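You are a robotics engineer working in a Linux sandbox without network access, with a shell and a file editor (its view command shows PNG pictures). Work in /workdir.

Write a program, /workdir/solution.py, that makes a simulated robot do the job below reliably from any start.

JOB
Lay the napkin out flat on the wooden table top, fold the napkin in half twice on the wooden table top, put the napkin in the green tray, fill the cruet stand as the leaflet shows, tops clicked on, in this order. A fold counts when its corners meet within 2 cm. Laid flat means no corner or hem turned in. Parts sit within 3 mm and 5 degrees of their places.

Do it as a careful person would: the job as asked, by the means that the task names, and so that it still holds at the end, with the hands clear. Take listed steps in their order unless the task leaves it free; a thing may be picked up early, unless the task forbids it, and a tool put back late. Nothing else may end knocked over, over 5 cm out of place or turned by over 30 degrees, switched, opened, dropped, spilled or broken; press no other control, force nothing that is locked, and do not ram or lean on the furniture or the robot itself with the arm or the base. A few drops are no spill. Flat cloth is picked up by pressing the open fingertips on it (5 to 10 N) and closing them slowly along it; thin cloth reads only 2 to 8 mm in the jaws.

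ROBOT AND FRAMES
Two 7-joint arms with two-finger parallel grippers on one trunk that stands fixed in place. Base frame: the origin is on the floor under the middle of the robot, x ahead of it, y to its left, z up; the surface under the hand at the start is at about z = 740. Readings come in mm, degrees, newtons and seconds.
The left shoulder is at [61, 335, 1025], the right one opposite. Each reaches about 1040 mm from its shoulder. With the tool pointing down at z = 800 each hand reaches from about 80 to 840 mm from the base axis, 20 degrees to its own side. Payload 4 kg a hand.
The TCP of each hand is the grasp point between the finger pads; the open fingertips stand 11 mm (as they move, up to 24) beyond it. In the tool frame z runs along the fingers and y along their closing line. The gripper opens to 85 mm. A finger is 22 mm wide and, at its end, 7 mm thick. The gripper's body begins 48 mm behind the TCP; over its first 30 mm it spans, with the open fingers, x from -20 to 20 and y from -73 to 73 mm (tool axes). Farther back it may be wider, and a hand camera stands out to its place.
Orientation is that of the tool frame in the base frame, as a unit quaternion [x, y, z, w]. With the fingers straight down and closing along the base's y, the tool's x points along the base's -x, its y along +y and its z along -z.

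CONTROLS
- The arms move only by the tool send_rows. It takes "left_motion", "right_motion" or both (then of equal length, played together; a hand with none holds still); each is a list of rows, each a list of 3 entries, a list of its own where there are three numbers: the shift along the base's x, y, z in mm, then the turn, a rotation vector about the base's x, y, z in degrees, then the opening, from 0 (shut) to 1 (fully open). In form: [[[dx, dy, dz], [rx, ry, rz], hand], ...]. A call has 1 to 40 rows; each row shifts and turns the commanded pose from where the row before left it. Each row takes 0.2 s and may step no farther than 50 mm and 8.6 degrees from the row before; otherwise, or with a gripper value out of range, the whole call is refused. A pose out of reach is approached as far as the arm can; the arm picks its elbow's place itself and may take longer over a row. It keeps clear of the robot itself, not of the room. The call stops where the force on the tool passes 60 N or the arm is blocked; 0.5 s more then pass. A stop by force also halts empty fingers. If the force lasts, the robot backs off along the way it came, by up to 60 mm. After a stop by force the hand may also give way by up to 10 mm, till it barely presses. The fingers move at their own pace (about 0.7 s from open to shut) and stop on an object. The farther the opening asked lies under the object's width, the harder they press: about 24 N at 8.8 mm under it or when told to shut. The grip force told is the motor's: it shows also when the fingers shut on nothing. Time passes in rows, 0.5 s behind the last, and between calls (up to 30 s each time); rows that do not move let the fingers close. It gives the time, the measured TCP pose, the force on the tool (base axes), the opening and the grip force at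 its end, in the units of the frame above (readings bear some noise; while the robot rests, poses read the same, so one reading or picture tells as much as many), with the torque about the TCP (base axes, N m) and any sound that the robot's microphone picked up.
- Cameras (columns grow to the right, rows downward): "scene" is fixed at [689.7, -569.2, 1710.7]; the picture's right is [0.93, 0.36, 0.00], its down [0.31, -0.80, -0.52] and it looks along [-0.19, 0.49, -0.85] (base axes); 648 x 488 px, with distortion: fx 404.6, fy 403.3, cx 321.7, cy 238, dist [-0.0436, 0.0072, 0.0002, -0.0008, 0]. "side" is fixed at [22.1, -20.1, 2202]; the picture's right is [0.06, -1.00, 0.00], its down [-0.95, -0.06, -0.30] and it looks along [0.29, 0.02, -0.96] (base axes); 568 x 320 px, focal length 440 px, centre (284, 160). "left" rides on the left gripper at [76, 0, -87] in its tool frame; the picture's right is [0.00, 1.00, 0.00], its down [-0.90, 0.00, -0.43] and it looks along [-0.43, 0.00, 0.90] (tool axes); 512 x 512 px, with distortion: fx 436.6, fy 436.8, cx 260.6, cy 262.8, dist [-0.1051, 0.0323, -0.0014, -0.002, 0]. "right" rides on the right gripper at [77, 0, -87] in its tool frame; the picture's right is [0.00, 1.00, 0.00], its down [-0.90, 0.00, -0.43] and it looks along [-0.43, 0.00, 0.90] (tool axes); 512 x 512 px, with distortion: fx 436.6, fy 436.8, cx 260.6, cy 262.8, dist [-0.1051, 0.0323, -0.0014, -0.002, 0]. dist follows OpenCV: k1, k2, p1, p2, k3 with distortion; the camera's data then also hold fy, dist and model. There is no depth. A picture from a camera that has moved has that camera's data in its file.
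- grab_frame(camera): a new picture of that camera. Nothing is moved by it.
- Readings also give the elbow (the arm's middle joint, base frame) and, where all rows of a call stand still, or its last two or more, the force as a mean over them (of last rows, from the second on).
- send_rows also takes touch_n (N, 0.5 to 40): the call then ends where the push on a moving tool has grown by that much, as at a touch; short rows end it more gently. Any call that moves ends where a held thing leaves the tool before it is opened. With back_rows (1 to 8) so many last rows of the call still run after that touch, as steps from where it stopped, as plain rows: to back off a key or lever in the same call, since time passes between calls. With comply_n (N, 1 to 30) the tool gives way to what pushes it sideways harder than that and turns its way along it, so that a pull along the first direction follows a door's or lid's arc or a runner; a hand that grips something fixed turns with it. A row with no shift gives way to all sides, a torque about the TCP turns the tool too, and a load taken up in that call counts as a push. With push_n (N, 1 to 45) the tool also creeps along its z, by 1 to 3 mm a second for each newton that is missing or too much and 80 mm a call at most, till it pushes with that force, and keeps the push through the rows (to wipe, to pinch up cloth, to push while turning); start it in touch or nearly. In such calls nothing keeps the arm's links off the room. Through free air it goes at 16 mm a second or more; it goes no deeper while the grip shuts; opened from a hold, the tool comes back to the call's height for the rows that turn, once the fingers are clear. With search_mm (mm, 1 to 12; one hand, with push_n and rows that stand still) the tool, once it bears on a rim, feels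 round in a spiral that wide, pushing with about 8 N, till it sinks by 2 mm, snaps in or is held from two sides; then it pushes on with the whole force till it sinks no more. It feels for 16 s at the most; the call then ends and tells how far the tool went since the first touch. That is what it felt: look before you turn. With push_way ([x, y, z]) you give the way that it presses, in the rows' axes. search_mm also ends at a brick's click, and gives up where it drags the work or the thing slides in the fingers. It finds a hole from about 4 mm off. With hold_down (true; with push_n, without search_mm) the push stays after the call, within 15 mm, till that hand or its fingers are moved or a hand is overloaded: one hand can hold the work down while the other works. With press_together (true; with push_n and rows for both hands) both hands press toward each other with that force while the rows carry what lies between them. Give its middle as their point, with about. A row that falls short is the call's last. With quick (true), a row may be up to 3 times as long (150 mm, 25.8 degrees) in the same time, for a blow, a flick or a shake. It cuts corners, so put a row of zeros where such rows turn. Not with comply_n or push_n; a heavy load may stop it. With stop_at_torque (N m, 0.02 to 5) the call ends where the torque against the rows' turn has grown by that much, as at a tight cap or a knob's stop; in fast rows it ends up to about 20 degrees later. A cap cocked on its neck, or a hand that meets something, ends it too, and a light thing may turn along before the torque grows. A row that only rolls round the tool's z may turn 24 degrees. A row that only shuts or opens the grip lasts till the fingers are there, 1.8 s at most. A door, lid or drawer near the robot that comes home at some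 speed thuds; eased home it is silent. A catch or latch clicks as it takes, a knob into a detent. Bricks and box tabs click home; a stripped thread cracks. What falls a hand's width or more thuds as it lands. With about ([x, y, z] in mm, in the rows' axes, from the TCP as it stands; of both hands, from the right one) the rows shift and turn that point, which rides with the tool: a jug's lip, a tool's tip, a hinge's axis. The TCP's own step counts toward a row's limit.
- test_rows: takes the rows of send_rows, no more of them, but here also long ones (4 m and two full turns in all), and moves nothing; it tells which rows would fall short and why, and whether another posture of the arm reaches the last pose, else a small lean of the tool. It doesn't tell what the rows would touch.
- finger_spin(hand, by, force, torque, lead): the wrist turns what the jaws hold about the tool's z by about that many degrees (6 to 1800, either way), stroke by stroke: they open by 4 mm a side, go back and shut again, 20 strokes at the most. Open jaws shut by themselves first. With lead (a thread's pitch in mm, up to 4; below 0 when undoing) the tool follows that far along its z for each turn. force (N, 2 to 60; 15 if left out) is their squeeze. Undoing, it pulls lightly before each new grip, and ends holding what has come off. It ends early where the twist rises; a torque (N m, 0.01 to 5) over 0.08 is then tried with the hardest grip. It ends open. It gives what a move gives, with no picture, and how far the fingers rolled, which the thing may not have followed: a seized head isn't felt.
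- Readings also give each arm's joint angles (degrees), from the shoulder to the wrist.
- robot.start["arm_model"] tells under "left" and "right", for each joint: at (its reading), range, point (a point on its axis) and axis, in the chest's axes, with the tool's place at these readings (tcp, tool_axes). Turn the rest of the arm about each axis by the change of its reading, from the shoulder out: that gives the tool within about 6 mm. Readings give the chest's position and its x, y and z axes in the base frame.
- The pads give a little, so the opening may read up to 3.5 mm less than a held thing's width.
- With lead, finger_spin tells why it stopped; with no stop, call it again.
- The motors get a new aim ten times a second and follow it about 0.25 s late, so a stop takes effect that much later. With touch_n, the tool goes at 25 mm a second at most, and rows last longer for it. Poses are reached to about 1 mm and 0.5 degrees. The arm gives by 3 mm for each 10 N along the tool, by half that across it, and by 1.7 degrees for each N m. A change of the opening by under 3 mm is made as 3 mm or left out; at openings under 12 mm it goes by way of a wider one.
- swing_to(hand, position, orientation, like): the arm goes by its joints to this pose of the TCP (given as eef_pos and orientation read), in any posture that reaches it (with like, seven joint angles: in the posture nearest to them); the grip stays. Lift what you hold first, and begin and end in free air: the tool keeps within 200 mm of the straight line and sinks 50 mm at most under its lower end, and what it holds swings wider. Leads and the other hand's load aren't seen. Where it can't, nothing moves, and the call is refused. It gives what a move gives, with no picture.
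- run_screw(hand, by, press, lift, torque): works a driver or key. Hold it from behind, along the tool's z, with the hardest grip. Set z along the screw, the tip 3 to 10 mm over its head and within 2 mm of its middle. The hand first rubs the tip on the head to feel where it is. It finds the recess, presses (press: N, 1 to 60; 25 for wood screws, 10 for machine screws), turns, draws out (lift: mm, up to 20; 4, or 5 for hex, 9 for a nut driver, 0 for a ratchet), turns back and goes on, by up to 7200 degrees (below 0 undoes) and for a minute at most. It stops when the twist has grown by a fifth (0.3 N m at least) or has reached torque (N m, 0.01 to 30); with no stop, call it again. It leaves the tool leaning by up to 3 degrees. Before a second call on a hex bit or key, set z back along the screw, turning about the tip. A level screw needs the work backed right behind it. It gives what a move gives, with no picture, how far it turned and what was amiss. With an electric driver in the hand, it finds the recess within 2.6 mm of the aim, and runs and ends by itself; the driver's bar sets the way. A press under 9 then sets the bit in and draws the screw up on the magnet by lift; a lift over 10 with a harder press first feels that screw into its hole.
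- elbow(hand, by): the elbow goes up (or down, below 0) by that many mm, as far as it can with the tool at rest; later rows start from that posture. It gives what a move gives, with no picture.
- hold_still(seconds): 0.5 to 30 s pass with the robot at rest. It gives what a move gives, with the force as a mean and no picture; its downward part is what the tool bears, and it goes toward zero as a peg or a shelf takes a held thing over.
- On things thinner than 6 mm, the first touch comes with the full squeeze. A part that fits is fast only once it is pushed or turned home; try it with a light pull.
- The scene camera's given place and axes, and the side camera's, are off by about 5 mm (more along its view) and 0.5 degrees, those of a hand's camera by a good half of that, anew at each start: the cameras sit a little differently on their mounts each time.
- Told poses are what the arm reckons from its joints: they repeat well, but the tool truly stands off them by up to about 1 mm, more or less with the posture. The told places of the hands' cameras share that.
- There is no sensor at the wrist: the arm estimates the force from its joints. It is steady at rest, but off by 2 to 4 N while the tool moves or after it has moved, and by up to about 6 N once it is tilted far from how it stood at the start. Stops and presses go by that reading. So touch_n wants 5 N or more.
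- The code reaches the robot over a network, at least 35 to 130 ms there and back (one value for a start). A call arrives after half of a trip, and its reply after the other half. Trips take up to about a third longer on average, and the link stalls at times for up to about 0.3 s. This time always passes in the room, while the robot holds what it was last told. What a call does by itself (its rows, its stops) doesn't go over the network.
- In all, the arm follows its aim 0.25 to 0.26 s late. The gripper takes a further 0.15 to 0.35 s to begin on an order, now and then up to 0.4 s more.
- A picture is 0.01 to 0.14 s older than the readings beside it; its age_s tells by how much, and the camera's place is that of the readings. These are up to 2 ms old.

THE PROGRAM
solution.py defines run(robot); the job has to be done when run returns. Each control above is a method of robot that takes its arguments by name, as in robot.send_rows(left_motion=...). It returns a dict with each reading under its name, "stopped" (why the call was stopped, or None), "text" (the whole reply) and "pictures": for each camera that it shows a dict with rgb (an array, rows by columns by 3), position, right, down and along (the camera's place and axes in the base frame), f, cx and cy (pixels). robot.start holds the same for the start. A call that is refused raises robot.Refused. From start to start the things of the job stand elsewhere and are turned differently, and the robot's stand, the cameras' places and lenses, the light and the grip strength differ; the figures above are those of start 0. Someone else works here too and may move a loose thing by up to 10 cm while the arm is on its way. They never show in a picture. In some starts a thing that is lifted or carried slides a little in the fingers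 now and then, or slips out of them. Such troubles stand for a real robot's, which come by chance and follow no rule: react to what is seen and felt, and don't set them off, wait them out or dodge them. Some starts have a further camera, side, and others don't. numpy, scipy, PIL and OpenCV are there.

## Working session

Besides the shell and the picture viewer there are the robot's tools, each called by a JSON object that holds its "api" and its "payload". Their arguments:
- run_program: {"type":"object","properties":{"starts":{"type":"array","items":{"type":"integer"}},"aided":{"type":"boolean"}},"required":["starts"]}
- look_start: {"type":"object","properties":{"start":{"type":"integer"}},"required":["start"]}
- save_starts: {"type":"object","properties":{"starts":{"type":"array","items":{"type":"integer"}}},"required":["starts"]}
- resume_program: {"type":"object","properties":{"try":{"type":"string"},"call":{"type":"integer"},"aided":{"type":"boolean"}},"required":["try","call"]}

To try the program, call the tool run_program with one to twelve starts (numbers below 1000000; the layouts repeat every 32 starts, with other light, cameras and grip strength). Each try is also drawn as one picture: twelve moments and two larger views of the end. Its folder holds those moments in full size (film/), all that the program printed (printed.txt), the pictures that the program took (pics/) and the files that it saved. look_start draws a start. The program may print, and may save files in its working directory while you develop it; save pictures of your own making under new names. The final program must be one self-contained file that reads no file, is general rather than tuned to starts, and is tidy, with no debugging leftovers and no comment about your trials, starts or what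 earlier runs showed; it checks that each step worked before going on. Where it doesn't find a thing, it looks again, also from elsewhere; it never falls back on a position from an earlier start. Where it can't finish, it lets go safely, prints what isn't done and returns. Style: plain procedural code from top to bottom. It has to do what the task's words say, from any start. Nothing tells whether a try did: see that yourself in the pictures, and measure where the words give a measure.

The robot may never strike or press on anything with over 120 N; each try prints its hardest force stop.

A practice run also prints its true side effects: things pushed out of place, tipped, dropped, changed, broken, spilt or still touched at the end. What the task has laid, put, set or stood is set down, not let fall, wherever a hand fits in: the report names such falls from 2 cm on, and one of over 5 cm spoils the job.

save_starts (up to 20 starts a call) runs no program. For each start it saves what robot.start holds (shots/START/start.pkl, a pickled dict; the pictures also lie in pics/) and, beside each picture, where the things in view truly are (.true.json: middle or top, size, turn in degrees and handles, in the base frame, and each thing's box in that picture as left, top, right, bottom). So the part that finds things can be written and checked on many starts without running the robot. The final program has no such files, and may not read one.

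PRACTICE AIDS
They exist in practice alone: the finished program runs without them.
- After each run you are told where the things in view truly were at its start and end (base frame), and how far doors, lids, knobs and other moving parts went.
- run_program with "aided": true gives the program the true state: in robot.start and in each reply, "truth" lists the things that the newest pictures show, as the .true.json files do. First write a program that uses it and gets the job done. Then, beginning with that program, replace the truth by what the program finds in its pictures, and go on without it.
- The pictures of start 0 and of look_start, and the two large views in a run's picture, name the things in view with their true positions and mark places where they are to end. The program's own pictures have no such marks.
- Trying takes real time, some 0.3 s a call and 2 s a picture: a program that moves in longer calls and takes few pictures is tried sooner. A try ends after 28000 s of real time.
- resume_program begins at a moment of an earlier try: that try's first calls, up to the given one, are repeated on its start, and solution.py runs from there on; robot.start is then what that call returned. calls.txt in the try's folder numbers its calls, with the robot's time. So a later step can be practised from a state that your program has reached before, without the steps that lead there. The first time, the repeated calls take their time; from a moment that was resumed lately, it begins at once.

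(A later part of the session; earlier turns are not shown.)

View /workdir/runs/088_start693/film.png

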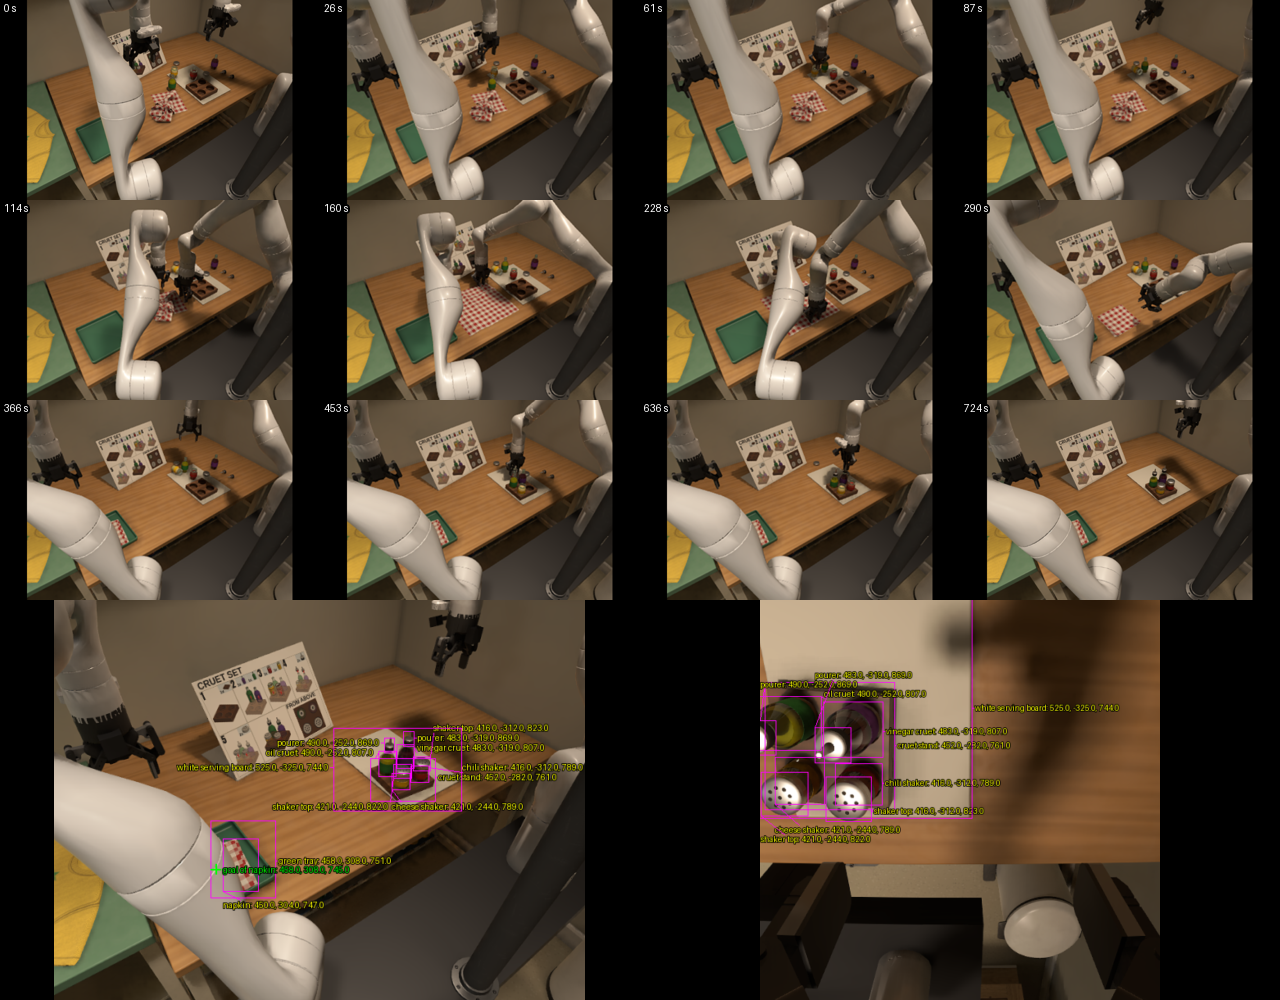

